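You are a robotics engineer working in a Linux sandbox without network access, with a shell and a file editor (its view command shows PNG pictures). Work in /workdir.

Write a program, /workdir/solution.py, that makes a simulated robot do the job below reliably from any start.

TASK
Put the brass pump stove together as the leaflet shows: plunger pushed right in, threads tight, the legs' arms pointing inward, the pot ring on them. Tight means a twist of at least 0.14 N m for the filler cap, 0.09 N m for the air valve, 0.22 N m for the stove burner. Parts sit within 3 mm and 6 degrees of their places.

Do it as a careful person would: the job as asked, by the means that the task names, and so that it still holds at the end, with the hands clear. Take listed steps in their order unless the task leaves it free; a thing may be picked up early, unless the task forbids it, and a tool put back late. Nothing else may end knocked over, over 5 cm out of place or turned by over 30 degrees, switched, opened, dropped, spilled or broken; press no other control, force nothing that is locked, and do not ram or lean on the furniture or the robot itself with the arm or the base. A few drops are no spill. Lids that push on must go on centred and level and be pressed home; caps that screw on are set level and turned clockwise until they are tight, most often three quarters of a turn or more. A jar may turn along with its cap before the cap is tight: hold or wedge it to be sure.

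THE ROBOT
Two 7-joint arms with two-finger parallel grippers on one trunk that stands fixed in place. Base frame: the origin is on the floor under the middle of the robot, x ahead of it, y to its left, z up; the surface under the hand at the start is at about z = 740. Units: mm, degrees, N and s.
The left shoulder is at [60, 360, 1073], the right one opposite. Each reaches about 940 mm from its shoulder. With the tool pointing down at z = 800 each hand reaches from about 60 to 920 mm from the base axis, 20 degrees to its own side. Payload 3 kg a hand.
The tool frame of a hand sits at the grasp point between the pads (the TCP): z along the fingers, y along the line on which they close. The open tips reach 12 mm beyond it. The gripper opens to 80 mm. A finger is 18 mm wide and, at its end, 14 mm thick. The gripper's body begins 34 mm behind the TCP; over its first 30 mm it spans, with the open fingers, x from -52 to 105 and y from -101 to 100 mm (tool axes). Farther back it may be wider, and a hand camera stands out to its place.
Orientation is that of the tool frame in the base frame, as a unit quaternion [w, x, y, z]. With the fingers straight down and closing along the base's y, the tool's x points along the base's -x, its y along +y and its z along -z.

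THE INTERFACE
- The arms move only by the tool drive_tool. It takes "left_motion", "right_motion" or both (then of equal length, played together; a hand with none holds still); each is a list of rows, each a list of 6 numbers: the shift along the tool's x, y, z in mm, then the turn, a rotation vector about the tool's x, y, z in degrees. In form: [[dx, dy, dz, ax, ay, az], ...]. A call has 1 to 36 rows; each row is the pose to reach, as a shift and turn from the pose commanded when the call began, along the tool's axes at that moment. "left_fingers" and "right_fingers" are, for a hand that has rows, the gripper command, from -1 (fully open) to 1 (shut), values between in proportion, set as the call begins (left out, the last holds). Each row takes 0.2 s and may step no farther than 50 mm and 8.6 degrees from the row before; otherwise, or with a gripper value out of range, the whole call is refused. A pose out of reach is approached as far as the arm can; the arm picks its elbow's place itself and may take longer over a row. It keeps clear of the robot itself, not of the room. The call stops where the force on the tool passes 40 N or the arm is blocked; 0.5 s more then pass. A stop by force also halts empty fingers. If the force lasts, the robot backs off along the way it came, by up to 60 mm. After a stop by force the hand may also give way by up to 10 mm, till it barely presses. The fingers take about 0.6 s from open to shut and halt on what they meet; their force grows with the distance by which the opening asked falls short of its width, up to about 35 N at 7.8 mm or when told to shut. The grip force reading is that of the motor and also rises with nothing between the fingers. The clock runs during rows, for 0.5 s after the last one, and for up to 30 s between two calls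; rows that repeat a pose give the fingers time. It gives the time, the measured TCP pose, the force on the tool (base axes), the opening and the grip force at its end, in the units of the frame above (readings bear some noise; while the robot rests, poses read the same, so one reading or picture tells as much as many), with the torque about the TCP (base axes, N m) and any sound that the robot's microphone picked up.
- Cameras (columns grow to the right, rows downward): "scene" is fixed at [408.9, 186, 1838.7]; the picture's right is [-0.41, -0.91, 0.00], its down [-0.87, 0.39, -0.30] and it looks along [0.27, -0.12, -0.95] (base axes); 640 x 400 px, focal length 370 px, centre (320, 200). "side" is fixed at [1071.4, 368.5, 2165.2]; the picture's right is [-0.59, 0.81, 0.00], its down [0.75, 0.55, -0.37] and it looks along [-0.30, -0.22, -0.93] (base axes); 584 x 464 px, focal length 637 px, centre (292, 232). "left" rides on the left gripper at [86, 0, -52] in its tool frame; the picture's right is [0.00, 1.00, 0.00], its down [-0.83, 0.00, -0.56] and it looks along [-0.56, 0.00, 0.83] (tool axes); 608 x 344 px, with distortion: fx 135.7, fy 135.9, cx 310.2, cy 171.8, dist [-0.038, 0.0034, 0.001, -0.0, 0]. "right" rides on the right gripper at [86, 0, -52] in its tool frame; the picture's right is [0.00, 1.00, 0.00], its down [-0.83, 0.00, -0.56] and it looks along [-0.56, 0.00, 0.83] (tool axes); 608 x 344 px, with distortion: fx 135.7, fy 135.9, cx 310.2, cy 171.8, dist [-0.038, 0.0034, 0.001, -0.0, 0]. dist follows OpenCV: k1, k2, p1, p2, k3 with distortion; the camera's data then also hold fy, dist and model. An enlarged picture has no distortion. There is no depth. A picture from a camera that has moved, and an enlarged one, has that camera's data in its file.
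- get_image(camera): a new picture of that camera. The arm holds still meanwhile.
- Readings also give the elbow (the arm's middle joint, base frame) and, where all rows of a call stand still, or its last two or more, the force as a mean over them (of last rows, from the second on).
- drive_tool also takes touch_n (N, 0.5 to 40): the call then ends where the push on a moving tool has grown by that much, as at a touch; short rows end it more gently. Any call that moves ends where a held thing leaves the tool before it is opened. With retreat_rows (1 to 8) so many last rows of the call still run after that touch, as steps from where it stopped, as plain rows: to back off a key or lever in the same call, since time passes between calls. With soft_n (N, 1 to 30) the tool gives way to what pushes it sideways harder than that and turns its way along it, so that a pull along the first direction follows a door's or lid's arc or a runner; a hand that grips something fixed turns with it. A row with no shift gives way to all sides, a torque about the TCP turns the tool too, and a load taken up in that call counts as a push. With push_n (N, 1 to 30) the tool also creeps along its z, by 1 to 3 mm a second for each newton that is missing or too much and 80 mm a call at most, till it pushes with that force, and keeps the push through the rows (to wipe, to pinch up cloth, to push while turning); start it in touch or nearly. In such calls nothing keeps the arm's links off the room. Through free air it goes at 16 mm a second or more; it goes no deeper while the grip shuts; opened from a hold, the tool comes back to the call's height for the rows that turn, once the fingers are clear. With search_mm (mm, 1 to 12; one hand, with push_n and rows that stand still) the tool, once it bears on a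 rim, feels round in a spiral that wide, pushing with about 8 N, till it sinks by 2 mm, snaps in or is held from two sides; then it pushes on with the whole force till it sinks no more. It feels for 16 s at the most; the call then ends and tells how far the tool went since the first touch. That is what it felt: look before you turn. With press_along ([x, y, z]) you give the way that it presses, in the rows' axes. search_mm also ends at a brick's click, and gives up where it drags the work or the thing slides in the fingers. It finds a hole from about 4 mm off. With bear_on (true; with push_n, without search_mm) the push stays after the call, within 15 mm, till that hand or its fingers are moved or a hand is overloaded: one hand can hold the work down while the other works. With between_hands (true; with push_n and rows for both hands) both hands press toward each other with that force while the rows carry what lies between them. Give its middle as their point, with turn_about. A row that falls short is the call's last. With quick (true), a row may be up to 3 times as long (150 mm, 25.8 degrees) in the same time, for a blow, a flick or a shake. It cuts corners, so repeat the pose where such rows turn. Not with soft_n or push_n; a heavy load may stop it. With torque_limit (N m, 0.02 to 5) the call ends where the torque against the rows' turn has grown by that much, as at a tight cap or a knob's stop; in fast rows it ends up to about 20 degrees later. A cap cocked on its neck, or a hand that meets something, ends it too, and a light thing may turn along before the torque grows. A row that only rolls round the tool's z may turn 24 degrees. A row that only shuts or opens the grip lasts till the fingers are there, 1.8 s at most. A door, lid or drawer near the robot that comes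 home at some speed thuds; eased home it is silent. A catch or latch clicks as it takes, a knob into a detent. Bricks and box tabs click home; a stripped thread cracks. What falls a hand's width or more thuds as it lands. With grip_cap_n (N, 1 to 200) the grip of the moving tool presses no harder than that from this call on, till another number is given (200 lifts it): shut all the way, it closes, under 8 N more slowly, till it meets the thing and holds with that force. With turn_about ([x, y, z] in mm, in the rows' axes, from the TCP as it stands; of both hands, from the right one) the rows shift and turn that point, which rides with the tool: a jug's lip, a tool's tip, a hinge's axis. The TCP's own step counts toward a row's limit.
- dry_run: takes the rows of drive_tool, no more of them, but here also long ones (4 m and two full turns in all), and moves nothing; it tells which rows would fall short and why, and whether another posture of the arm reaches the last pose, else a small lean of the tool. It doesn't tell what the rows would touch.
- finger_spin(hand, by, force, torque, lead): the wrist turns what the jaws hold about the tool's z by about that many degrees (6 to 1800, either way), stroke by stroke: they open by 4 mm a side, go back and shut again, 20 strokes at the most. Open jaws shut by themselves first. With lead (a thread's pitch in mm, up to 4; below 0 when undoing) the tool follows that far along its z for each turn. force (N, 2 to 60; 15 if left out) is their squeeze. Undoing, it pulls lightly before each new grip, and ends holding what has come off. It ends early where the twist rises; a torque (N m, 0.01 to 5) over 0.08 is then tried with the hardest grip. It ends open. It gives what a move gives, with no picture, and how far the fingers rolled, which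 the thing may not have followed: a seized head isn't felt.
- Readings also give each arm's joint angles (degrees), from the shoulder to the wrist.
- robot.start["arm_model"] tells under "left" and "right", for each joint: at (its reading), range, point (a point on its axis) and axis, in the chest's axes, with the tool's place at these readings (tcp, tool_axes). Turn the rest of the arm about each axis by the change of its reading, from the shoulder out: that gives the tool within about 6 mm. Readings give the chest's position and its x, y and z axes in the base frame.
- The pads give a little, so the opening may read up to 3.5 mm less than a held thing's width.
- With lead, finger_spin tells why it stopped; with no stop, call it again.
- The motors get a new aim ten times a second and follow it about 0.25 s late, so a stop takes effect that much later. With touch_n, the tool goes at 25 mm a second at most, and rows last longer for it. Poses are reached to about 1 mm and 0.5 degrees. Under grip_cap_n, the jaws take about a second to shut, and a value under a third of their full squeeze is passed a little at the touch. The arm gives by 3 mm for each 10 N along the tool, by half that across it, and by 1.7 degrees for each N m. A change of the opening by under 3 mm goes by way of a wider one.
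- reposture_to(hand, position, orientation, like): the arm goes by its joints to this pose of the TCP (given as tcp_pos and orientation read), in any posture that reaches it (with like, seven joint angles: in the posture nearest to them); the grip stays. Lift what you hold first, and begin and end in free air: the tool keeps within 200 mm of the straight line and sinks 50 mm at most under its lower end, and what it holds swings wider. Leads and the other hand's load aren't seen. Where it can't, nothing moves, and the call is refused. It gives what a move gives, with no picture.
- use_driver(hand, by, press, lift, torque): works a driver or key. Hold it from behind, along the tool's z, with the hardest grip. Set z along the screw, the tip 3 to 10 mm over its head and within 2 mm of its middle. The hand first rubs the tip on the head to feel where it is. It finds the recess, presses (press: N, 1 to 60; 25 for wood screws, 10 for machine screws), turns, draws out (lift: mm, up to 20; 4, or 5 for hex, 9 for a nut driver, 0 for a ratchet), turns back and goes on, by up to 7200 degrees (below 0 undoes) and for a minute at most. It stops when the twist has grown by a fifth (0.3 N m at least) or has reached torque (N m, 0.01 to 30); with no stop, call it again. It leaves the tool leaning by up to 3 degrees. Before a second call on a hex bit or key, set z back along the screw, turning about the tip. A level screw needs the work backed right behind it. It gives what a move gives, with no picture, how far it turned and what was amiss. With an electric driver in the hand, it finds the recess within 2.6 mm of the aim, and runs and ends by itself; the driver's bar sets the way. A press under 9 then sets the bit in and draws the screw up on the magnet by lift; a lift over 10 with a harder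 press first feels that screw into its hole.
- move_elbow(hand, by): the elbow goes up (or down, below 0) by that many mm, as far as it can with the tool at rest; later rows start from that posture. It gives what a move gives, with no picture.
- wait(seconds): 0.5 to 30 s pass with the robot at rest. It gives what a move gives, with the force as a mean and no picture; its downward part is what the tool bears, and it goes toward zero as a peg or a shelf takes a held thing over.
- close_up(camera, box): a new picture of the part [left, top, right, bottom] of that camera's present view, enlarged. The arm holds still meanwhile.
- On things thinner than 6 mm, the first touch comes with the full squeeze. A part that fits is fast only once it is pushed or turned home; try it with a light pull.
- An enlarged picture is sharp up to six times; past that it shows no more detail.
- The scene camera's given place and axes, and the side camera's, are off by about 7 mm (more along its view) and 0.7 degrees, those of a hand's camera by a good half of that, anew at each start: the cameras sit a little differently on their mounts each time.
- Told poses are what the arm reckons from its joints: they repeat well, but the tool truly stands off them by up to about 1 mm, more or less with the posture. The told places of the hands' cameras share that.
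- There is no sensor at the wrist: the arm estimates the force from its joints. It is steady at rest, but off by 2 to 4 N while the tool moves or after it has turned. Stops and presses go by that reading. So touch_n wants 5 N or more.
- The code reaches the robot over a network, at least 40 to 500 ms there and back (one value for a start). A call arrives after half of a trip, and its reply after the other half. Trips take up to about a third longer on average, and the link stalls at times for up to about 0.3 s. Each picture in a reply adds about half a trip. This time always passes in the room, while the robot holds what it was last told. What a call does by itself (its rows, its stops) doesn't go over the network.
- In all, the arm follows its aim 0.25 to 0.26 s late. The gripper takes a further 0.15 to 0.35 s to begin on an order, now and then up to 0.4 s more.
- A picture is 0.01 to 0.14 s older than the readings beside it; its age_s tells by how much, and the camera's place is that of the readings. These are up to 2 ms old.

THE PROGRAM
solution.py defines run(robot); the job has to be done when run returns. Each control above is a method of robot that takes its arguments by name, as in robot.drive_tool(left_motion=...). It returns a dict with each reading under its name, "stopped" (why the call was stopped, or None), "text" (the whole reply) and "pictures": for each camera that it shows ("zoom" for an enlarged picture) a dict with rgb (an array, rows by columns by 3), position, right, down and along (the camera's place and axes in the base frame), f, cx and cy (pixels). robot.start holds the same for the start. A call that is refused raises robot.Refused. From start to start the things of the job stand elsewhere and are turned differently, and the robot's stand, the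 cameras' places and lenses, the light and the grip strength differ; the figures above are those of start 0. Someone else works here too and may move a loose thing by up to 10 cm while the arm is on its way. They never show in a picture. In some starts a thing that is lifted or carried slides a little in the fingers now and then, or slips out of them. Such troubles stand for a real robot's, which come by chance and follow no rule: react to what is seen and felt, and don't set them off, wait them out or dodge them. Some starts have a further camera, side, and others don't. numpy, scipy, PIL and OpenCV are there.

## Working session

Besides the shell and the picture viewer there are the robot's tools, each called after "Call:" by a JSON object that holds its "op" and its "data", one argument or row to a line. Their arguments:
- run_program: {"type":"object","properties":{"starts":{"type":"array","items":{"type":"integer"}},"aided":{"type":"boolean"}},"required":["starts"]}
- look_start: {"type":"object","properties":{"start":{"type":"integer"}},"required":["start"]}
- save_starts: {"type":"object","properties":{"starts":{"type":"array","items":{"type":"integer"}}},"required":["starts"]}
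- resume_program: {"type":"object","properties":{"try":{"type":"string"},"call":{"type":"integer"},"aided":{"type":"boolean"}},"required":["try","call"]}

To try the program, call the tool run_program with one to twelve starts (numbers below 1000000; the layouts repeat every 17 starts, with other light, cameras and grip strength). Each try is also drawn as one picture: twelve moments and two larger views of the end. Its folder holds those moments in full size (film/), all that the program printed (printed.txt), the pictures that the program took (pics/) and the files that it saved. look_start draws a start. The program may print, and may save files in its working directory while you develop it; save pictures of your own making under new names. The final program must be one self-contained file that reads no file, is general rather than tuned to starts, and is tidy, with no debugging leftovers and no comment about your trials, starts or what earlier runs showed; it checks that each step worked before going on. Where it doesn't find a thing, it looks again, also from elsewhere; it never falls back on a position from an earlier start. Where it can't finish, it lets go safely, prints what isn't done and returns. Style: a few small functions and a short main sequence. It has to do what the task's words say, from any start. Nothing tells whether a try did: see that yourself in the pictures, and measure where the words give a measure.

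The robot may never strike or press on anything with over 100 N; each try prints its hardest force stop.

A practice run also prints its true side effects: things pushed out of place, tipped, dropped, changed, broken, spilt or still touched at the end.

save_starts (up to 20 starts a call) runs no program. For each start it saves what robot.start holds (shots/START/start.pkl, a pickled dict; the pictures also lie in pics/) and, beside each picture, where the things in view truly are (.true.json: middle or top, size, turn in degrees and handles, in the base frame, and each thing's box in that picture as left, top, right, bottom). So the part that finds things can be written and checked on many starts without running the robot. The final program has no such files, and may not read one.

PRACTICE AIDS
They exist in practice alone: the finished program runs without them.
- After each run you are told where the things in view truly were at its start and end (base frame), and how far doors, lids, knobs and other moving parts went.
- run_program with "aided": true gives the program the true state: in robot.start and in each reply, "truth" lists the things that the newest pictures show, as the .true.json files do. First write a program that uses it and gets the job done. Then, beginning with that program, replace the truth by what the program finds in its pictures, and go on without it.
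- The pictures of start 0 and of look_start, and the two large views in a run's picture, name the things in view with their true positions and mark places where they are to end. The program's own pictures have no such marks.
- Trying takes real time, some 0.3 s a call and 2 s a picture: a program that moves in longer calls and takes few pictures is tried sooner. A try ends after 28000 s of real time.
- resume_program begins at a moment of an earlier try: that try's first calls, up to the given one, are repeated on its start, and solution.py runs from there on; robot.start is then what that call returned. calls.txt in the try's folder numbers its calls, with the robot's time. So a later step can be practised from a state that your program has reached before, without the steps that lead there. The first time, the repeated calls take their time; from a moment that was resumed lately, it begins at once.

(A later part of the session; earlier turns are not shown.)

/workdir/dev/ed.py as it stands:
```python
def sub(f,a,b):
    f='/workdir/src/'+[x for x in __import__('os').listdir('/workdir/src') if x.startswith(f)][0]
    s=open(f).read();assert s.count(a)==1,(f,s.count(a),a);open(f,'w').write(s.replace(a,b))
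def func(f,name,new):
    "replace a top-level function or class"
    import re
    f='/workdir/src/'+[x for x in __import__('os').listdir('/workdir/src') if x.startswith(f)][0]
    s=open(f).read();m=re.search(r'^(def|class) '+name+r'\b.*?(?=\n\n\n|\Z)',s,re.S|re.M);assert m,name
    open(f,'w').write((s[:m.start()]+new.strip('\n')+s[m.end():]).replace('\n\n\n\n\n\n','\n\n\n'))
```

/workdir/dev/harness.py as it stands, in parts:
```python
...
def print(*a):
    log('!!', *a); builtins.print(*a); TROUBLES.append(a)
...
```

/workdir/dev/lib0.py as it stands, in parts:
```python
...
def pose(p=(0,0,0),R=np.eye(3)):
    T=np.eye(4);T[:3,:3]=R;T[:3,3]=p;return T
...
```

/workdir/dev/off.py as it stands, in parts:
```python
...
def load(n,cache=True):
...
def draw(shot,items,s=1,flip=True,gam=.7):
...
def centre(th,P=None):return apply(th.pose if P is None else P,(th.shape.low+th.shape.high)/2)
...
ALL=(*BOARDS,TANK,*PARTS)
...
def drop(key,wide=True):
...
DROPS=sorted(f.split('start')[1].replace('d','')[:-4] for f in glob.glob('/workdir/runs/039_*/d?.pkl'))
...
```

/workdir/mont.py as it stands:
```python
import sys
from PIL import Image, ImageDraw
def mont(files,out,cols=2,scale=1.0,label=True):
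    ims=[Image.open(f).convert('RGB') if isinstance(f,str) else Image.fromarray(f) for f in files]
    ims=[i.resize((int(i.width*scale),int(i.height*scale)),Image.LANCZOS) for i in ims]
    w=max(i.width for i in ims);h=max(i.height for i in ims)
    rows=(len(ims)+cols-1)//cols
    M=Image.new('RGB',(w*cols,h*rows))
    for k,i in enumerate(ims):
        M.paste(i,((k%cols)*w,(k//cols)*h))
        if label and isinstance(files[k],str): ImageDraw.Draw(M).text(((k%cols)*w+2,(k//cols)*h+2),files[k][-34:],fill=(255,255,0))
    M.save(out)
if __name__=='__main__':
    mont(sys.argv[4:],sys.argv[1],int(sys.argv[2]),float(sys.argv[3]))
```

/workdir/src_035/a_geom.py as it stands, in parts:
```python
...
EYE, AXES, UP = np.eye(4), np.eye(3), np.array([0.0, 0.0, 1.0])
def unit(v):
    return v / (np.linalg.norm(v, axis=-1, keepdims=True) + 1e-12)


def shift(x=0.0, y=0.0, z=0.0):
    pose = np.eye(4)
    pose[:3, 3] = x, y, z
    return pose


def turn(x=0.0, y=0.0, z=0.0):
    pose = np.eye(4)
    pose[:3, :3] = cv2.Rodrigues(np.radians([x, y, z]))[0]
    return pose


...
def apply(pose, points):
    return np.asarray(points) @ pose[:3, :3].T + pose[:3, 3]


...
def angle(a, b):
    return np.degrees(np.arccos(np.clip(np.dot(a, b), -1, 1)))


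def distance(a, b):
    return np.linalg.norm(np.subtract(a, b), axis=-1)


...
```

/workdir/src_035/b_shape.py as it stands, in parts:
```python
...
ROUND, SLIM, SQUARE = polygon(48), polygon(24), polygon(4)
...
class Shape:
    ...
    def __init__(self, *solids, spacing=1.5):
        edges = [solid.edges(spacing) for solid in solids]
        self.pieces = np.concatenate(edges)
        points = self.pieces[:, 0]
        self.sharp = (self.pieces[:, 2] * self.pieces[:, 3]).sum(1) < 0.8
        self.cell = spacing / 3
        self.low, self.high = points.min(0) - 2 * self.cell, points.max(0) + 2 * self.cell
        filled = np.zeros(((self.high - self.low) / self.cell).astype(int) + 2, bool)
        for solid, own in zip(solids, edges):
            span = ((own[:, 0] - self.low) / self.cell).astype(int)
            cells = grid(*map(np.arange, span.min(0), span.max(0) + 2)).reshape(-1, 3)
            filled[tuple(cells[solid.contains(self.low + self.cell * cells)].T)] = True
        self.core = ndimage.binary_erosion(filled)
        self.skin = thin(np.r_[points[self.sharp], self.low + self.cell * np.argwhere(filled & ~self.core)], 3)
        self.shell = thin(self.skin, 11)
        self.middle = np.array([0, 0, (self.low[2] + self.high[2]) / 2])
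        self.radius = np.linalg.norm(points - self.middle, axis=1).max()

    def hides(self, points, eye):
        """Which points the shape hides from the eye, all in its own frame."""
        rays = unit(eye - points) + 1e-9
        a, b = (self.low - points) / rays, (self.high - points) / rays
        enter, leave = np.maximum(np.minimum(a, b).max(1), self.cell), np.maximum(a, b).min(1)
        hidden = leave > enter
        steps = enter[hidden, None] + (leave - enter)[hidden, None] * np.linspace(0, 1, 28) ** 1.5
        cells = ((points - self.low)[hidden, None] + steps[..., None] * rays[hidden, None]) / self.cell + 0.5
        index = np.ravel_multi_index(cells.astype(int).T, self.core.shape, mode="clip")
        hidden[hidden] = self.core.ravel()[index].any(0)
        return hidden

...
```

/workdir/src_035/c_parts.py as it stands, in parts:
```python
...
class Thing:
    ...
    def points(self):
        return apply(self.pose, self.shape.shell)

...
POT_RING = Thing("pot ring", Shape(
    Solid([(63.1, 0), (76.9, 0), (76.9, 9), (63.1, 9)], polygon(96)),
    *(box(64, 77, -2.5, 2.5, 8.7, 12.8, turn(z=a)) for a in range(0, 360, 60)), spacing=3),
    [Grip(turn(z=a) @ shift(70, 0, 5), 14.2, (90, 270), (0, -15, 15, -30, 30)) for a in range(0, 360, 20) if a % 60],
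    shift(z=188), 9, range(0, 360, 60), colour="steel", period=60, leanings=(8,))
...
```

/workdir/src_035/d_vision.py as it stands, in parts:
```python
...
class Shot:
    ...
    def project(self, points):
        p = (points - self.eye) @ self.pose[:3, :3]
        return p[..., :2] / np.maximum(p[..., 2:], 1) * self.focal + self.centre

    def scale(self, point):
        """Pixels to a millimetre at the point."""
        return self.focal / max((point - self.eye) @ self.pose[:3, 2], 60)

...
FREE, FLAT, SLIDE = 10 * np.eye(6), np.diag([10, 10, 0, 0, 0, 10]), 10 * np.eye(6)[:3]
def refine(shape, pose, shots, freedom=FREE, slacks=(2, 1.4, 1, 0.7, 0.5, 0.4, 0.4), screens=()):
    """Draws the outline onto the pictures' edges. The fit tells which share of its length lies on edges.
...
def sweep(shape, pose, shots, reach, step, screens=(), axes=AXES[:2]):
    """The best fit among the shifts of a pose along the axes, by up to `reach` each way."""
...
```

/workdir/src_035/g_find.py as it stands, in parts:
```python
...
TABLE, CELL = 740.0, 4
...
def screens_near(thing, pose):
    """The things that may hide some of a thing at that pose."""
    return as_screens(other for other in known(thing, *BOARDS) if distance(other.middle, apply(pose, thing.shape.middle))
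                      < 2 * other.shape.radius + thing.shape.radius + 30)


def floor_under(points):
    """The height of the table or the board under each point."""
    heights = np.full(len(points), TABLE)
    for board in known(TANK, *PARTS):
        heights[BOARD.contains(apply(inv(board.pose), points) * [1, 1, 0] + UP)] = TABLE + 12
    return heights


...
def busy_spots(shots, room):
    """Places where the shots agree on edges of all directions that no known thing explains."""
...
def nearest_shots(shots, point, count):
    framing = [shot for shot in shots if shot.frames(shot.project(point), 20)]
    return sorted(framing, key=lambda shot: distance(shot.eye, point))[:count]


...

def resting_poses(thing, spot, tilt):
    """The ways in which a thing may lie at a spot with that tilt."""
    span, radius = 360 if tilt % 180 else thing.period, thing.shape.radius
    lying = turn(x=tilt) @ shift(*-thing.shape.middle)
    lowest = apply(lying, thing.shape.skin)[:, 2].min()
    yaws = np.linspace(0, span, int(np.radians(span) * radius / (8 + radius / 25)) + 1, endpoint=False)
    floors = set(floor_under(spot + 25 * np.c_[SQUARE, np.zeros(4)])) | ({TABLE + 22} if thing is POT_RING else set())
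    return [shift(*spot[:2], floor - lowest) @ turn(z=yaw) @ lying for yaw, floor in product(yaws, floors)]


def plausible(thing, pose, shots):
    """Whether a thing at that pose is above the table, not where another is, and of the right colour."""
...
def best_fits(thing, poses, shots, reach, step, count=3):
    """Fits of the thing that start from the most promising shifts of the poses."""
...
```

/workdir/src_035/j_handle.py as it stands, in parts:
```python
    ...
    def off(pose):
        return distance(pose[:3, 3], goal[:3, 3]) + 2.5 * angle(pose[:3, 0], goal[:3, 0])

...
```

View /workdir/v/a.png

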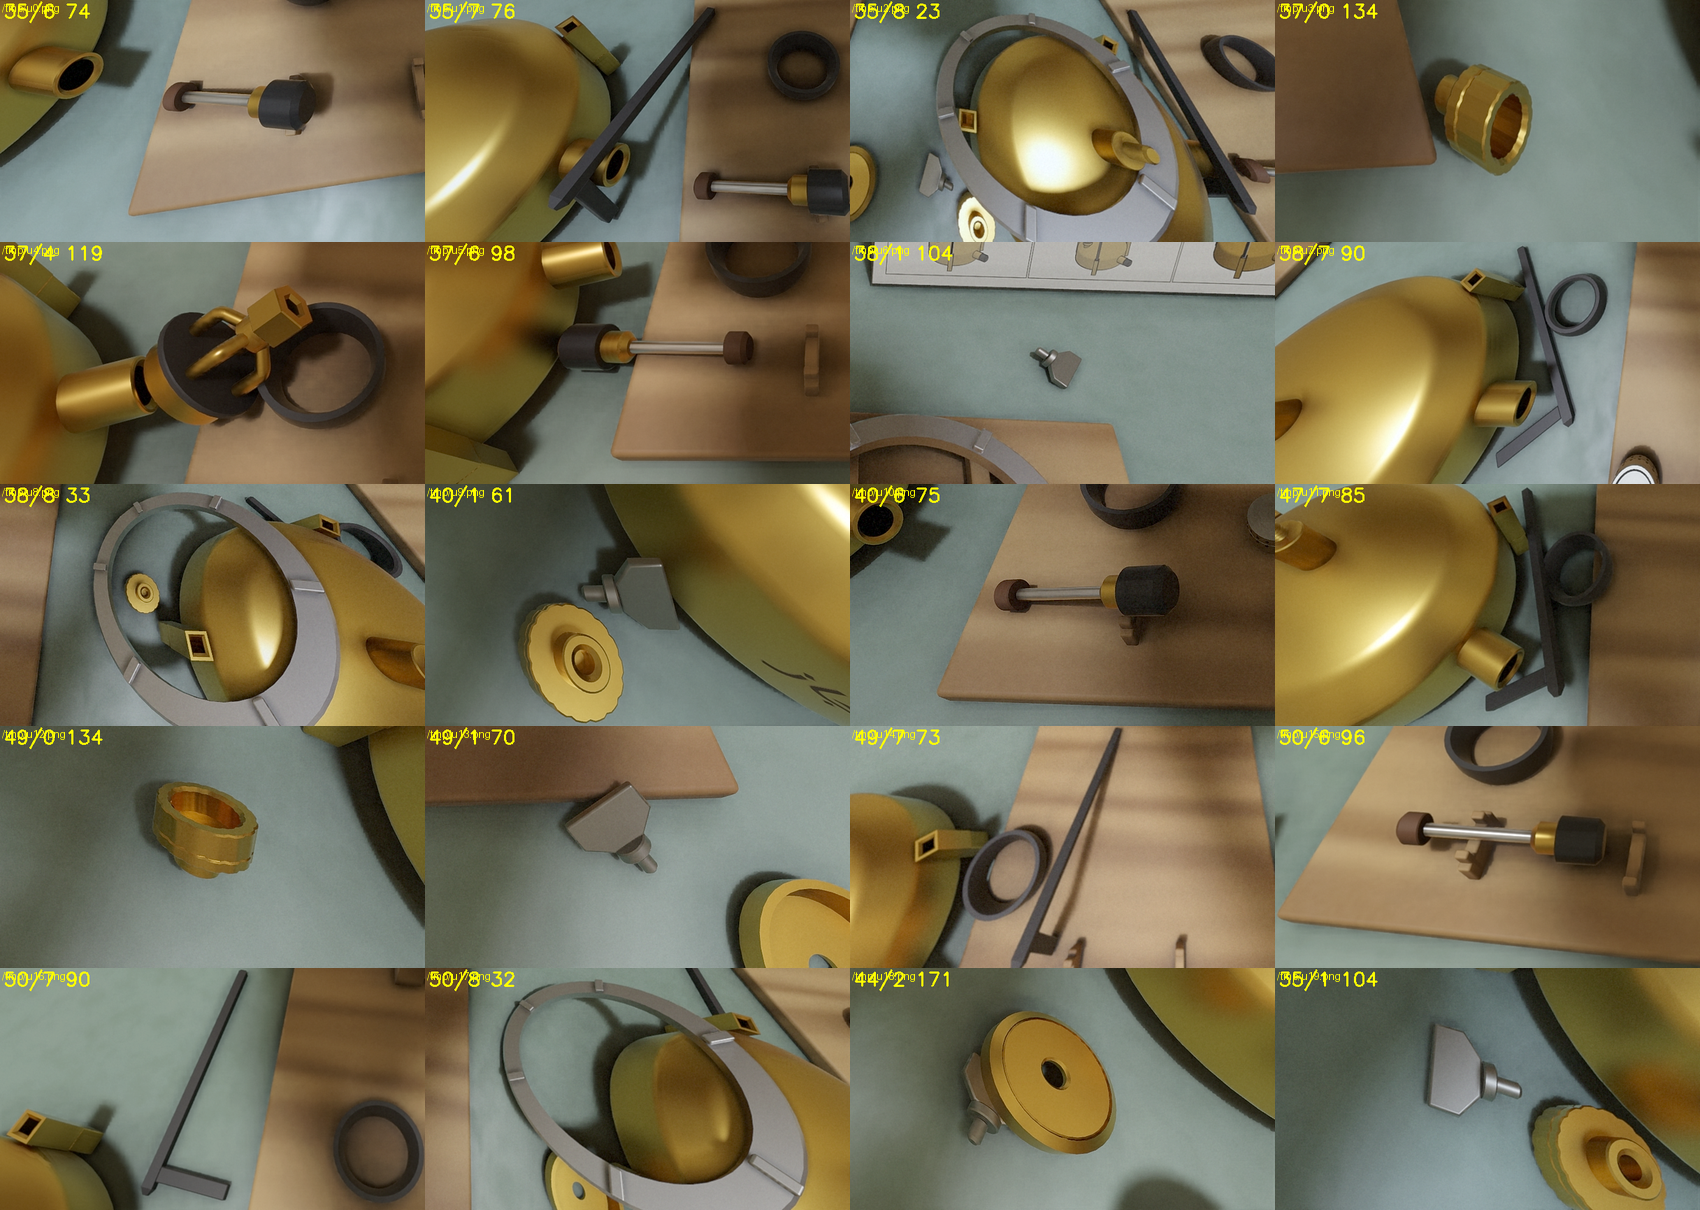

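```bash
cd /workdir/dev; cat > u2.py <<'EOF'
from off import *
import off
cv2.setNumThreads(1)
out={}
for key in DROPS[int(sys.argv[1])::2]:
    d=drop(key,False);th,t=d['thing'],d['t']
    if not d['shots']:out[key]=(th.name,None);continue
    c0=centre(th,EYE);fits=[]
    ystep=3 if th.shape.radius>60 else 6
    for yaw in np.arange(0,360,ystep) if t['tilt']%180 else [0]:
        for spin in np.arange(0,th.period or 1,12):
            P=shift(*t['centre'])@turn(z=yaw)@turn(x=t['tilt'])@turn(z=spin)@shift(*-c0)
            fits.append(sweep(th.shape,P,d['shots'],2.6,2.5,axes=AXES))
    R=[refine(th.shape,f.pose,d['shots'],FREE,np.geomspace(3,.45,10),screens_near(th,f.pose)) for f in sorted(fits,key=lambda f:-f.share)[:12]]
    b=max(R,key=lambda f:f.merit);out[key]=(th.name,b.pose)
    e=distance(centre(th,b.pose),t['centre']);tl=angle(b.pose[:3,2],UP)
    if e>2.5 or abs(tl-t['tilt'])>3 or b.share<.5:print(key,th.name,'%.2f'%b.share,'e%.1f'%e,'tilt %.0f/%d'%(tl,t['tilt']))
pickle.dump(out,open(f'/tmp/gt{sys.argv[1]}.pkl','wb'))
EOF
export OMP_NUM_THREADS=1; time (python u2.py 0 & python u2.py 1; wait); python -c "
import pickle
pickle.dump({**pickle.load(open('/tmp/gt0.pkl','rb')),**pickle.load(open('/tmp/gt1.pkl','rb'))},open('/workdir/runs/gt.pkl','wb'))"
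```

```text
38/7 leg 1 0.52 e4.8 tilt 91/90
47/7 leg 1 0.45 e3.1 tilt 85/85
real	1m57.242s
user	3m1.689s
sys	0m1.100s
```

```bash
cd /workdir/dev; cat > u3.py <<'EOF'
from off import *
cv2.setNumThreads(1)
R={}
for key in DROPS[int(sys.argv[1])::2]:
    d=drop(key);th=d['thing']
    if th.pose is None or not d['shots']:continue
    for t in ALL:
        if t.pose is not None and t.pose[2,3]<700:t.pose=None
    pts,mid=th.points,th.middle;th.pose=None;last=apply(d['guess'],th.shape.middle)
    W=sorted(d['wide'],key=lambda s:distance(s.eye+[86,0,0],last));o=[]
    for S in (W[:3],W):
        sp=busy_spots(S,d['room']);ds=[distance(pts[:,:2],s[:2]).min() for s in sp]
        k=next((i for i,x in enumerate(ds) if x<12),None)
        o.append('%s/%d'%(k,len(sp))+('(%d)'%distance(sp[k][:2],mid[:2]) if k is not None else ''))
    R.setdefault(th.name,[]).append(key+':'+','.join(o))
for k,v in R.items():print(k,*v)
EOF
export OMP_NUM_THREADS=1; time (python u3.py 0 & python u3.py 1; wait) | sort
```

```text
air valve 35/1:0/12(10),0/32(2) 40/1:0/9(3),0/24(6) 47/1:0/11(3),0/22(3) 49/1:0/11(9),0/26(12) 50/1:0/11(2),0/28(2)
air valve 37/1:0/11(8),0/28(4) 38/1:0/10(8),0/27(8) 44/1:0/12(8),0/29(4)
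burner 37/4:0/15(21),0/29(20) 38/4:0/16(19),0/25(19)
burner 40/4:0/10(15),0/24(15) 44/4:0/14(14),0/29(10) 47/4:0/9(16),0/22(12) 49/4:0/8(6),0/19(12)
filler cap 35/0:0/14(7),0/33(3) 40/0:0/11(1),0/27(1) 47/0:0/14(1),0/25(1) 49/0:0/9(9),0/21(9) 50/0:0/11(11),0/25(11)
filler cap 37/0:0/11(6),0/30(6) 38/0:0/10(7),0/28(7) 44/0:0/13(3),0/35(3)
flame ring 35/3:0/19(16),0/28(20) 40/3:0/11(17),0/26(17) 47/3:0/8(13),0/22(19) 49/3:0/10(17),0/22(17) 50/3:0/15(16),0/25(24)
flame ring 37/3:0/11(13),0/28(18) 38/3:0/9(17),0/28(17)
flame spreader 35/5:0/14(10),0/27(9) 40/5:0/13(6),0/26(11) 47/5:0/15(13),0/22(10) 50/5:0/17(9),0/23(10)
flame spreader 38/5:0/10(10),0/23(12)
leg 1 35/7:2/20(84),1/28(84) 37/7:1/14(5),3/27(7) 40/7:1/17(7),5/26(9) 47/7:2/12(22),0/26(75) 50/7:0/13(63),0/24(79)
leg 1 38/7:0/15(77),0/25(79) 49/7:1/14(85),1/19(85)
pot ring 35/8:0/12(80),2/28(77) 37/8:1/15(68),1/28(68) 40/8:0/13(72),0/28(72) 50/8:0/15(76),0/26(73)
pot ring 38/8:0/13(65),0/30(59) 44/8:0/20(68),0/33(68) 49/8:0/14(66),0/23(85)
pump plunger 35/6:0/16(39),0/27(39) 37/6:1/12(44),1/27(27) 40/6:0/12(38),0/26(41) 50/6:0/13(35),0/25(35)
pump plunger 38/6:0/16(19),0/23(19)
spirit dish 35/2:0/12(10),0/29(10) 40/2:0/9(15),0/22(15) 47/2:0/14(9),0/25(21) 49/2:0/9(14),0/20(14) 50/2:0/13(11),0/22(11)
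spirit dish 37/2:0/12(13),0/30(13) 38/2:0/8(11),0/25(11) 44/2:0/14(28),0/30(29)
real	1m37.472s
user	3m9.650s
sys	0m1.642s
```

```bash
cd /workdir; cp -r src src_039; cat dev/ed.py; cat dev/t5.py; cd dev; cat > /tmp/e.py <<'EOF'
from ed import *
sub('b','''    def hides(self, points, eye):''','''    def holds(self, points):
        """Which points, in its own frame, lie well inside the shape."""
        cells = ((points - self.low) / self.cell + 0.5).astype(int)
        return self.core.ravel()[np.ravel_multi_index(cells.T, self.core.shape, mode="clip")].T

    def hides(self, points, eye):''')
sub('b','''        cells = ((points - self.low)[hidden, None] + steps[..., None] * rays[hidden, None]) / self.cell + 0.5
        index = np.ravel_multi_index(cells.astype(int).T, self.core.shape, mode="clip")
        hidden[hidden] = self.core.ravel()[index].any(0)
''','''        hidden[hidden] = self.holds(points[hidden, None] + steps[..., None] * rays[hidden, None]).any(1)
''')
func('g','resting_poses','''def resting_poses(thing, spot, tilt, spin=0):
    """The ways in which a thing may lie at a spot with that tilt."""
    span = 360 if tilt % 180 else thing.period
    lying = turn(x=tilt) @ turn(z=spin) @ shift(*-thing.shape.middle)
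    lowest = apply(lying, thing.shape.skin)[:, 2].min()
    yaws = np.linspace(0, span, int(span / thing.shape.stride) + 1, endpoint=False)
    floors = set(floor_under(spot + 25 * np.c_[SQUARE, np.zeros(4)])) | ({TABLE + 22} if thing is POT_RING else set())
    return [shift(*spot[:2], floor - lowest) @ turn(z=yaw) @ lying for yaw, floor in product(yaws, floors)]


def tumbled_poses(thing, spot, shots, reach, step):
    """Likely poses of a thing that lies anyhow near a spot: one shot tells how it is turned, the others how high it is."""
    shape, views, rough, poses = thing.shape, nearest_shots(shots, spot, 3), [], []
    for tilt, spin in product(np.arange(shape.stride / 2, 180, shape.stride), range(0, thing.period or 1, 60)):
        lying = turn(x=tilt) @ turn(z=spin) @ shift(*-shape.middle)
        place = shift(*spot[:2], max(spot[2], TABLE + 6 - apply(lying, shape.shell)[:, 2].min()))
        yaws = np.linspace(0, 360, int(360 * np.sin(np.radians(tilt)) / shape.stride) + 1, endpoint=False)
        rough += [sweep(shape, place @ turn(z=yaw) @ lying, views[:1], reach, step) for yaw in yaws]
    for fit in sorted(rough, key=lambda fit: -fit.share)[:16 * bool(views)]:
        ray = unit(views[0].eye - apply(fit.pose, [shape.middle]))
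        poses.append(max((sweep(shape, fit.pose @ turn(z=spin), views, 45, step, axes=ray)
                          for spin in range(0, thing.period or 1, 12)), key=lambda fit: fit.share).pose)
    return poses
''')
sub('b','''        self.radius = np.linalg.norm(points - self.middle, axis=1).max()
''','''        self.radius = np.linalg.norm(points - self.middle, axis=1).max()
        self.stride = np.degrees(8 / self.radius + 0.04)
''')
EOF
python /tmp/e.py 2>&1 | tail -3 || true
```

```text
def sub(f,a,b):
    f='/workdir/src/'+[x for x in __import__('os').listdir('/workdir/src') if x.startswith(f)][0]
    s=open(f).read();assert s.count(a)==1,(f,s.count(a),a);open(f,'w').write(s.replace(a,b))
def func(f,name,new):
    "replace a top-level function or class"
    import re
    f='/workdir/src/'+[x for x in __import__('os').listdir('/workdir/src') if x.startswith(f)][0]
    s=open(f).read();m=re.search(r'^(def|class) '+name+r'\b.*?(?=\n\n\n|\Z)',s,re.S|re.M);assert m,name
    open(f,'w').write((s[:m.start()]+new.strip('\n')+s[m.end():]).replace('\n\n\n\n\n\n','\n\n\n'))
# offline: finder without close looks; saves poses for the planner test
from off import *
def inspect(room,thing):
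    thing.in_doubt=False;thing.move_to(settled(thing,thing.pose));return True
import off;off.inspect=inspect;off.search=lambda r,t:print("MISSING",t.name)
for n in map(int,sys.argv[1:]):
    A,S,T=load(n);S=[s for s in S if s.tag=='pan']
    for th in known():th.pose=None
    t0=time.time();room=Room(None,S);find_all(room,S);o=[]
    for th in known():
        ts=[t for t in T if NAME.get(t['name']) is th or th in LEGS and t['name']=='stove leg']
        t=min(ts,key=lambda t:distance(centre(th),t['centre']));e=distance(centre(th),t['centre']);a=abs(angle(th.pose[:3,2],UP)-t['tilt'])
        if e>2.3 or a>4:o.append('%s e%.1f a%.0f'%(th.name,e,a))
    print(n,'t%.0f'%(time.time()-t0),len(known()),room.walls,'|'.join(o),flush=True)
    pickle.dump(({t.name:t.pose for t in known()},room.__dict__),open(f'/workdir/runs/020_start{n}/found.pkl','wb'))
  File "/tmp/e.py", line 1, in <module>
    from ed import *
ModuleNotFoundError: No module named 'ed'
```

```bash
cd /workdir/dev; export PYTHONPATH=/workdir/dev OMP_NUM_THREADS=1; python /tmp/e.py; cat >> off.py <<'EOF'
def perr(th,P,Q):
    "largest distance of the shape at P from the shape at Q"
    return cKDTree(apply(Q,th.shape.skin)).query(apply(P,th.shape.skin))[0].max()
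EOF
cat > u4.py <<'EOF'
from off import *
cv2.setNumThreads(1)
R={}
keys=sys.argv[2:] or DROPS
for key in keys[int(sys.argv[1])::2]:
    d=drop(key);th=d['thing']
    if th.pose is None or not d['shots']:continue
    for t in ALL:
        if t.pose is not None and t.pose[2,3]<700:t.pose=None
    G=th.pose;th.pose=None;last=apply(d['guess'],th.shape.middle)
    W=sorted(d['wide'],key=lambda s:distance(s.eye+[86,0,0],last))[:3];t0=time.time()
    reach, step = th.shape.radius + 6, max(2.2, th.shape.radius / 20)
    P=[p for sp in busy_spots(W,d['room'])[:3] for p in tumbled_poses(th,sp,W,reach,step)]
    F=sorted(best_fits(th,P,W,2*step,step,8),key=lambda f:-f.share)
    good=[f.share for f in F if perr(th,f.pose,G)<4.5];bad=[f.share for f in F if perr(th,f.pose,G)>=4.5]
    R.setdefault(th.name,[]).append(key+':%.2f/%.2f(%ds)'%(max(good+[0]),max(bad+[0]),time.time()-t0))
for k,v in R.items():print(k,*v)
EOF
time (python u4.py 0 & python u4.py 1; wait) | sort
```

```text
Traceback (most recent call last):
  File "/workdir/dev/u4.py", line 1, in <module>
    from off import *
  File "/workdir/dev/off.py", line 4, in <module>
    for f in sorted(glob.glob('/workdir/src/*.py')):exec(compile(open(f).read(),f,'exec'))
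                                                    ~~~~^^^^^^^^^^^^^^^^^^^^^^^^^^^^^^^^^^
  File "/workdir/src/a_geom.py", line 11, in <module>
    import cv2
ModuleNotFoundError: No module named 'cv2'
Traceback (most recent call last):
  File "/workdir/dev/u4.py", line 1, in <module>
    from off import *
  File "/workdir/dev/off.py", line 4, in <module>
    for f in sorted(glob.glob('/workdir/src/*.py')):exec(compile(open(f).read(),f,'exec'))
                                                    ~~~~^^^^^^^^^^^^^^^^^^^^^^^^^^^^^^^^^^
  File "/workdir/src/a_geom.py", line 11, in <module>
    import cv2
ModuleNotFoundError: No module named 'cv2'

real	0m0.099s
user	0m0.153s
sys	0m0.020s
```

```bash
cd /workdir/dev; export OMP_NUM_THREADS=1; time (timeout 570 python u4.py 0 & timeout 570 python u4.py 1; wait) | sort
```

```text
air valve 37/1:0.40/0.27(6s) 38/1:0.00/0.27(5s) 44/1:0.43/0.23(5s)
burner 40/4:0.54/0.30(7s) 44/4:0.00/0.00(5s) 47/4:0.61/0.35(5s) 49/4:0.51/0.36(5s)
filler cap 35/0:0.52/0.27(1s) 40/0:0.45/0.43(2s) 47/0:0.54/0.20(1s) 49/0:0.60/0.00(1s) 50/0:0.58/0.41(2s)
flame ring 37/3:0.61/0.00(4s) 38/3:0.68/0.00(4s)
flame spreader 38/5:0.54/0.58(2s)
leg 1 38/7:0.00/0.00(149s) 49/7:0.00/0.38(154s)
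pot ring 35/8:0.00/0.32(24s) 37/8:0.64/0.67(25s) 40/8:0.00/0.66(24s) 50/8:0.70/0.49(24s)
pump plunger 35/6:0.52/0.38(10s) 37/6:0.39/0.36(11s) 40/6:0.48/0.45(10s) 50/6:0.48/0.34(11s)
spirit dish 35/2:0.58/0.28(2s) 40/2:0.62/0.55(3s) 47/2:0.00/0.00(2s) 49/2:0.57/0.51(2s) 50/2:0.59/0.51(3s)
real	9m30.019s
user	18m6.797s
sys	0m1.374s
```

```bash
cd /workdir/dev; export OMP_NUM_THREADS=1; cat > u5.py <<'EOF'
from off import *
cv2.setNumThreads(1);fs=[]
for key in sys.argv[1:]:
    d=drop(key);th=d['thing']
    for t in ALL:
        if t.pose is not None and t.pose[2,3]<700:t.pose=None
    G=th.pose;mid=th.middle;th.pose=None;last=apply(d['guess'],th.shape.middle)
    W=sorted(d['wide'],key=lambda s:distance(s.eye+[86,0,0],last))[:3]
    V=nearest_shots(W,mid,3);step=max(2.2, th.shape.radius / 20)
    f=refine(th.shape,G,V,FREE,np.geomspace(1.5*step,.45,8),screens_near(th,G))
    print(key,th.name,len(V),'refine %.2f len %d e%.1f'%(f.share,f.length,perr(th,f.pose,G)),'plaus',plausible(th,G,V),'sweep',[round(float(sweep(th.shape,G,[s],3,step).share),2) for s in V])
    for s in V[:2]:
        im=draw(s,[(th.shape,G)],2,False);c=(2*s.project(mid)).astype(int);r=int(2*s.scale(mid)*th.shape.radius+40)
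        im=cv2.resize(cv2.getRectSubPix(im,(2*r,2*r),tuple(map(float,c))),(330,330));fs.append(f'/tmp/u{len(fs)}.png');cv2.imwrite(fs[-1],im[::-1,::-1,::-1])
os.system('python /workdir/mont.py /workdir/v/a.png 6 0.8 '+' '.join(fs))
EOF
python u5.py 38/1 44/4 47/2 38/7 49/7 35/8 40/8 38/5 37/6
```

```text
38/1 air valve 3 refine 0.39 len 410 e1.7 plaus True sweep [0.47, 0.66, 0.33]
44/4 burner 3 refine 0.43 len 1123 e1.2 plaus True sweep [0.54, 0.47, 0.49]
47/2 spirit dish 1 refine 0.62 len 351 e1.0 plaus True sweep [0.77]
38/7 leg 1 3 refine 0.59 len 897 e10.0 plaus False sweep [0.86, 0.39, 0.56]
49/7 leg 1 2 refine 0.74 len 649 e2.5 plaus True sweep [0.93, 0.83]
35/8 pot ring 2 refine 0.64 len 2240 e0.7 plaus True sweep [0.79, 0.7]
40/8 pot ring 3 refine 0.64 len 3454 e0.9 plaus True sweep [0.89, 0.81, 0.78]
38/5 flame spreader 2 refine 0.56 len 489 e3.1 plaus True sweep [0.94, 0.84]
37/6 pump plunger 2 refine 0.40 len 532 e1.5 plaus True sweep [0.55, 0.46]
```

View /workdir/v/a.png

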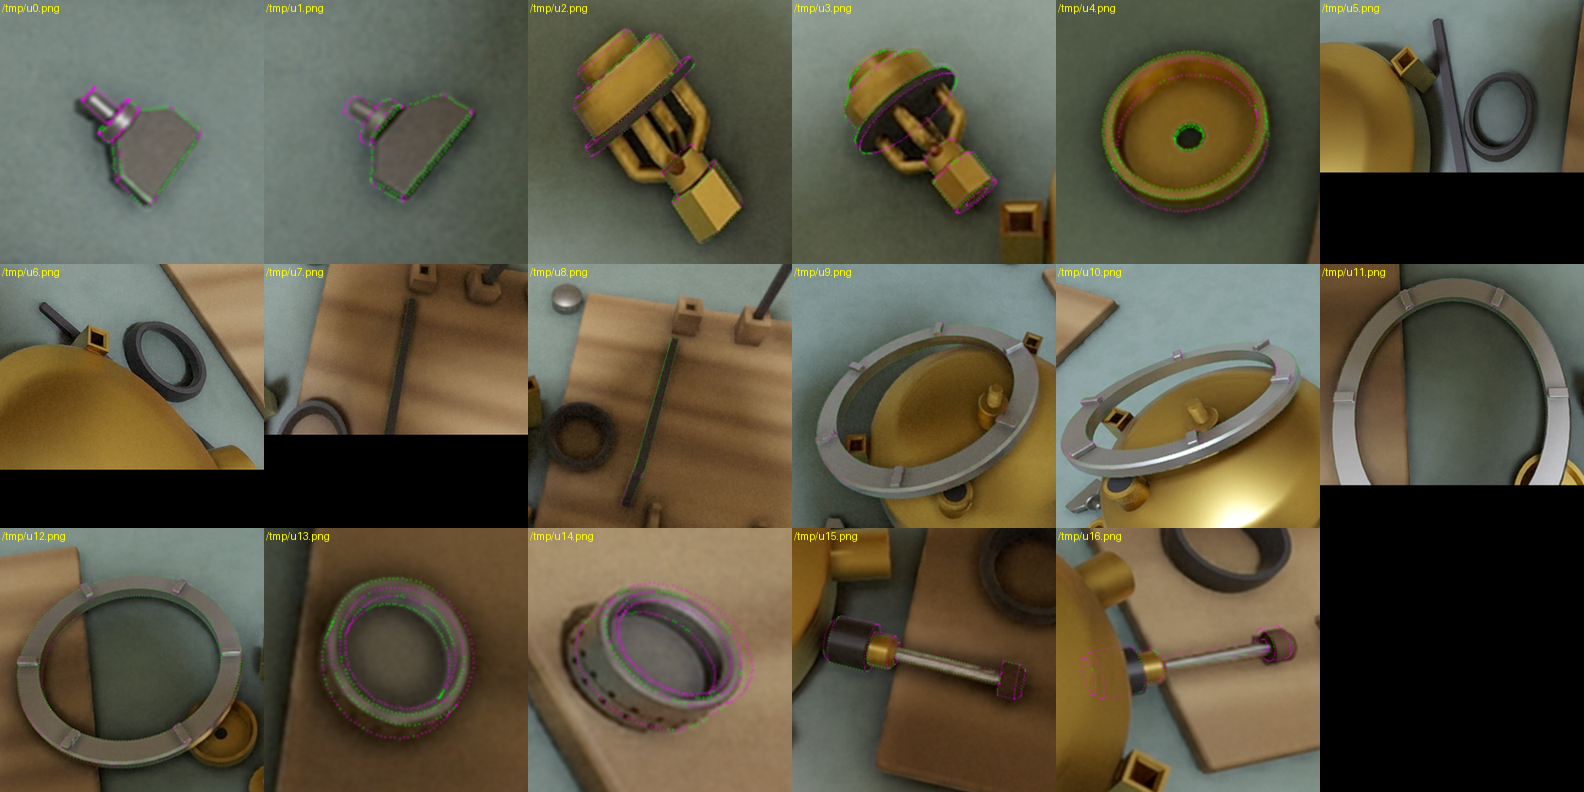

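```bash
cd /workdir/dev; export OMP_NUM_THREADS=1; python - <<'EOF'
from ed import *
func('g','tumbled_poses','''def tumbled_fits(thing, spot, shots, reach):
    """Fits of a thing that lies anyhow near a spot: one shot tells how it is turned, the others how high it is."""
    shape, views, poses, starts = thing.shape, nearest_shots(shots, spot, 4), [], []
    step = 2 + shape.radius / 30
    for tilt, spin in product(np.arange(1, 180, 0.8 * shape.stride), range(0, thing.period or 1, 180)):
        lying = turn(x=tilt) @ turn(z=spin) @ shift(*-shape.middle)
        place = shift(*spot[:2], max(spot[2], TABLE + 6 - apply(lying, shape.shell)[:, 2].min()))
        yaws = np.linspace(0, 360, int(450 * np.sin(np.radians(tilt)) / shape.stride) + 1, endpoint=False)
        poses += [place @ turn(z=yaw) @ lying for yaw in yaws]
    for view in views[:2]:
        for fit in sorted((sweep(shape, pose, [view], reach, step) for pose in poses), key=lambda fit: -fit.merit)[:12]:
            ray = unit(view.eye - apply(fit.pose, [shape.middle]))
            starts.append(max((sweep(shape, fit.pose @ turn(z=spin), views, 45, step, axes=ray)
                               for spin in range(0, thing.period or 1, 10)), key=lambda fit: fit.merit).pose)
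    return best_fits(thing, starts, shots, 2 * step, step, len(starts))
''')
EOF
cat > u4.py <<'EOF'
from off import *
cv2.setNumThreads(1)
R={}
keys=[k for k in DROPS if k[-1] in sys.argv[2]]
for key in keys[int(sys.argv[1])::2]:
    d=drop(key);th=d['thing']
    if th.pose is None or not d['shots']:continue
    for t in ALL:
        if t.pose is not None and t.pose[2,3]<700:t.pose=None
    G=th.pose;th.pose=None;last=apply(d['guess'],th.shape.middle)
    W=d['wide'];t0=time.time()
    sp=next(s for s in busy_spots(W,d['room']) if distance(apply(G,th.shape.shell)[:,:2],s[:2]).min()<12)
    F=tumbled_fits(th,sp,W,th.shape.radius+6)
    good=[f.share for f in F if perr(th,f.pose,G)<4.5];bad=[f.share for f in F if perr(th,f.pose,G)>=4.5]
    b=max(F,key=lambda f:f.merit,default=None)
    R.setdefault(th.name,[]).append(key+':%.2f/%.2f'%(max(good+[0]),max(bad+[0]))+('E%d'%perr(th,b.pose,G) if b and perr(th,b.pose,G)>4.5 else ''));T=time.time()-t0;R[th.name,'t']=[round(T)]
for k,v in R.items():
    if k[1]!='t':print(k,*v,R[k,'t'])
EOF
time (timeout 570 python u4.py 0 01234568 & timeout 570 python u4.py 1 01234568; wait) | sort
```

```text
air valve 35/1:0.46/0.42 37/1:0.45/0.39 47/1:0.43/0.44 50/1:0.40/0.44E4 [5]
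air valve 38/1:0.45/0.39 40/1:0.44/0.30 44/1:0.42/0.34 49/1:0.49/0.32 [4]
burner 37/4:0.46/0.00 44/4:0.00/0.00 47/4:0.55/0.30 [8]
burner 38/4:0.46/0.20 40/4:0.54/0.49 49/4:0.48/0.37 [10]
filler cap 35/0:0.54/0.39 37/0:0.51/0.40 47/0:0.54/0.29 50/0:0.49/0.32 [4]
filler cap 38/0:0.45/0.31 40/0:0.47/0.37 44/0:0.00/0.00 49/0:0.54/0.21 [4]
flame ring 35/3:0.59/0.31 37/3:0.66/0.30 47/3:0.55/0.34 50/3:0.65/0.41 [5]
flame ring 38/3:0.59/0.42 40/3:0.72/0.33 49/3:0.61/0.29 [5]
flame spreader 35/5:0.56/0.42 47/5:0.73/0.43 50/5:0.00/0.41E11 [6]
flame spreader 38/5:0.51/0.40 40/5:0.71/0.43 [5]
pot ring 35/8:0.65/0.36 44/8:0.62/0.39 49/8:0.58/0.61 50/8:0.66/0.37 [24]
pot ring 37/8:0.63/0.64 38/8:0.53/0.53 40/8:0.63/0.63 [33]
pump plunger 35/6:0.47/0.35 50/6:0.45/0.37 [12]
pump plunger 37/6:0.44/0.36 38/6:0.45/0.36 40/6:0.46/0.40 [10]
spirit dish 35/2:0.61/0.42 37/2:0.61/0.00 47/2:0.64/0.53 50/2:0.60/0.44 [6]
spirit dish 38/2:0.62/0.47 40/2:0.64/0.40 44/2:0.60/0.37 49/2:0.61/0.43 [5]
real	5m18.920s
user	9m25.619s
sys	0m2.311s
```

```bash
cd /workdir/dev; export OMP_NUM_THREADS=1; cat > u6.py <<'EOF'
from off import *
import off
cv2.setNumThreads(1)
for key in sys.argv[1:]:
    d=drop(key);th=d['thing']
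    for t in ALL:
        if t.pose is not None and t.pose[2,3]<700:t.pose=None
    G=th.pose;mid=th.middle;th.pose=None;W=d['wide']
    sp=next(s for s in busy_spots(W,d['room']) if distance(apply(G,th.shape.shell)[:,:2],s[:2]).min()<12)
    def bf(thing,starts,*a):
        print(key,'spot',sp-mid,[(int(distance(apply(p,th.shape.middle),mid)),int(angle(p[:3,2],G[:3,2]))) for p in starts])
        print([round(float(sweep(th.shape,G,[s],3,3).share),2) for s in nearest_shots(W,sp,4)],[round(float(sweep(th.shape,p,nearest_shots(W,sp,4),3,3).share),2) for p in starts[::4]],plausible(th,G,W[:4]));return []
    off.best_fits=bf
    tumbled_fits(th,sp,W,th.shape.radius+6)
EOF
python u6.py 44/4 44/0 50/5; python u5.py 44/0 50/5 50/1
```

```text
44/4 spot [ -8.66  -6.63 -19.76] [(30, 108), (29, 103), (13, 109), (26, 95), (27, 97), (26, 119), (31, 114), (26, 89), (29, 107), (18, 106), (6, 71), (30, 96), (22, 133), (25, 121), (24, 124), (35, 130), (24, 119), (33, 137), (21, 114), (28, 108), (24, 120), (23, 133), (23, 116), (27, 109)]
[0.52, 0.48, 0.47, 0.56] [0.3, 0.29, 0.3, 0.32, 0.34, 0.31] True
44/0 spot [ -3.57  -0.54 -10.21] [(42, 152), (33, 173), (36, 152), (41, 152), (38, 172), (24, 0), (40, 151), (40, 151), (42, 130), (43, 130), (11, 21), (40, 151)]
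[0.79] [0.85, 0.84, 0.73] False
50/5 spot [  5.89   8.98 -20.72] [(1, 133), (3, 177), (1, 133), (3, 155), (1, 155), (4, 155), (1, 133), (3, 155), (7, 155), (1, 133), (9, 155), (4, 155), (5, 155), (9, 155), (2, 133), (15, 133), (5, 155), (3, 133), (1, 133), (1, 111), (1, 133), (4, 111), (6, 111), (7, 177)]
[0.97, 0.91, 0.88, 0.89] [0.67, 0.71, 0.52, 0.61, 0.53, 0.41] True
44/0 filler cap 1 refine 0.59 len 204 e1.8 plaus True sweep [0.71]
50/5 flame spreader 2 refine 0.75 len 251 e0.8 plaus True sweep [0.96, 0.84]
50/1 air valve 2 refine 0.47 len 276 e2.1 plaus True sweep [0.55, 0.54]
```

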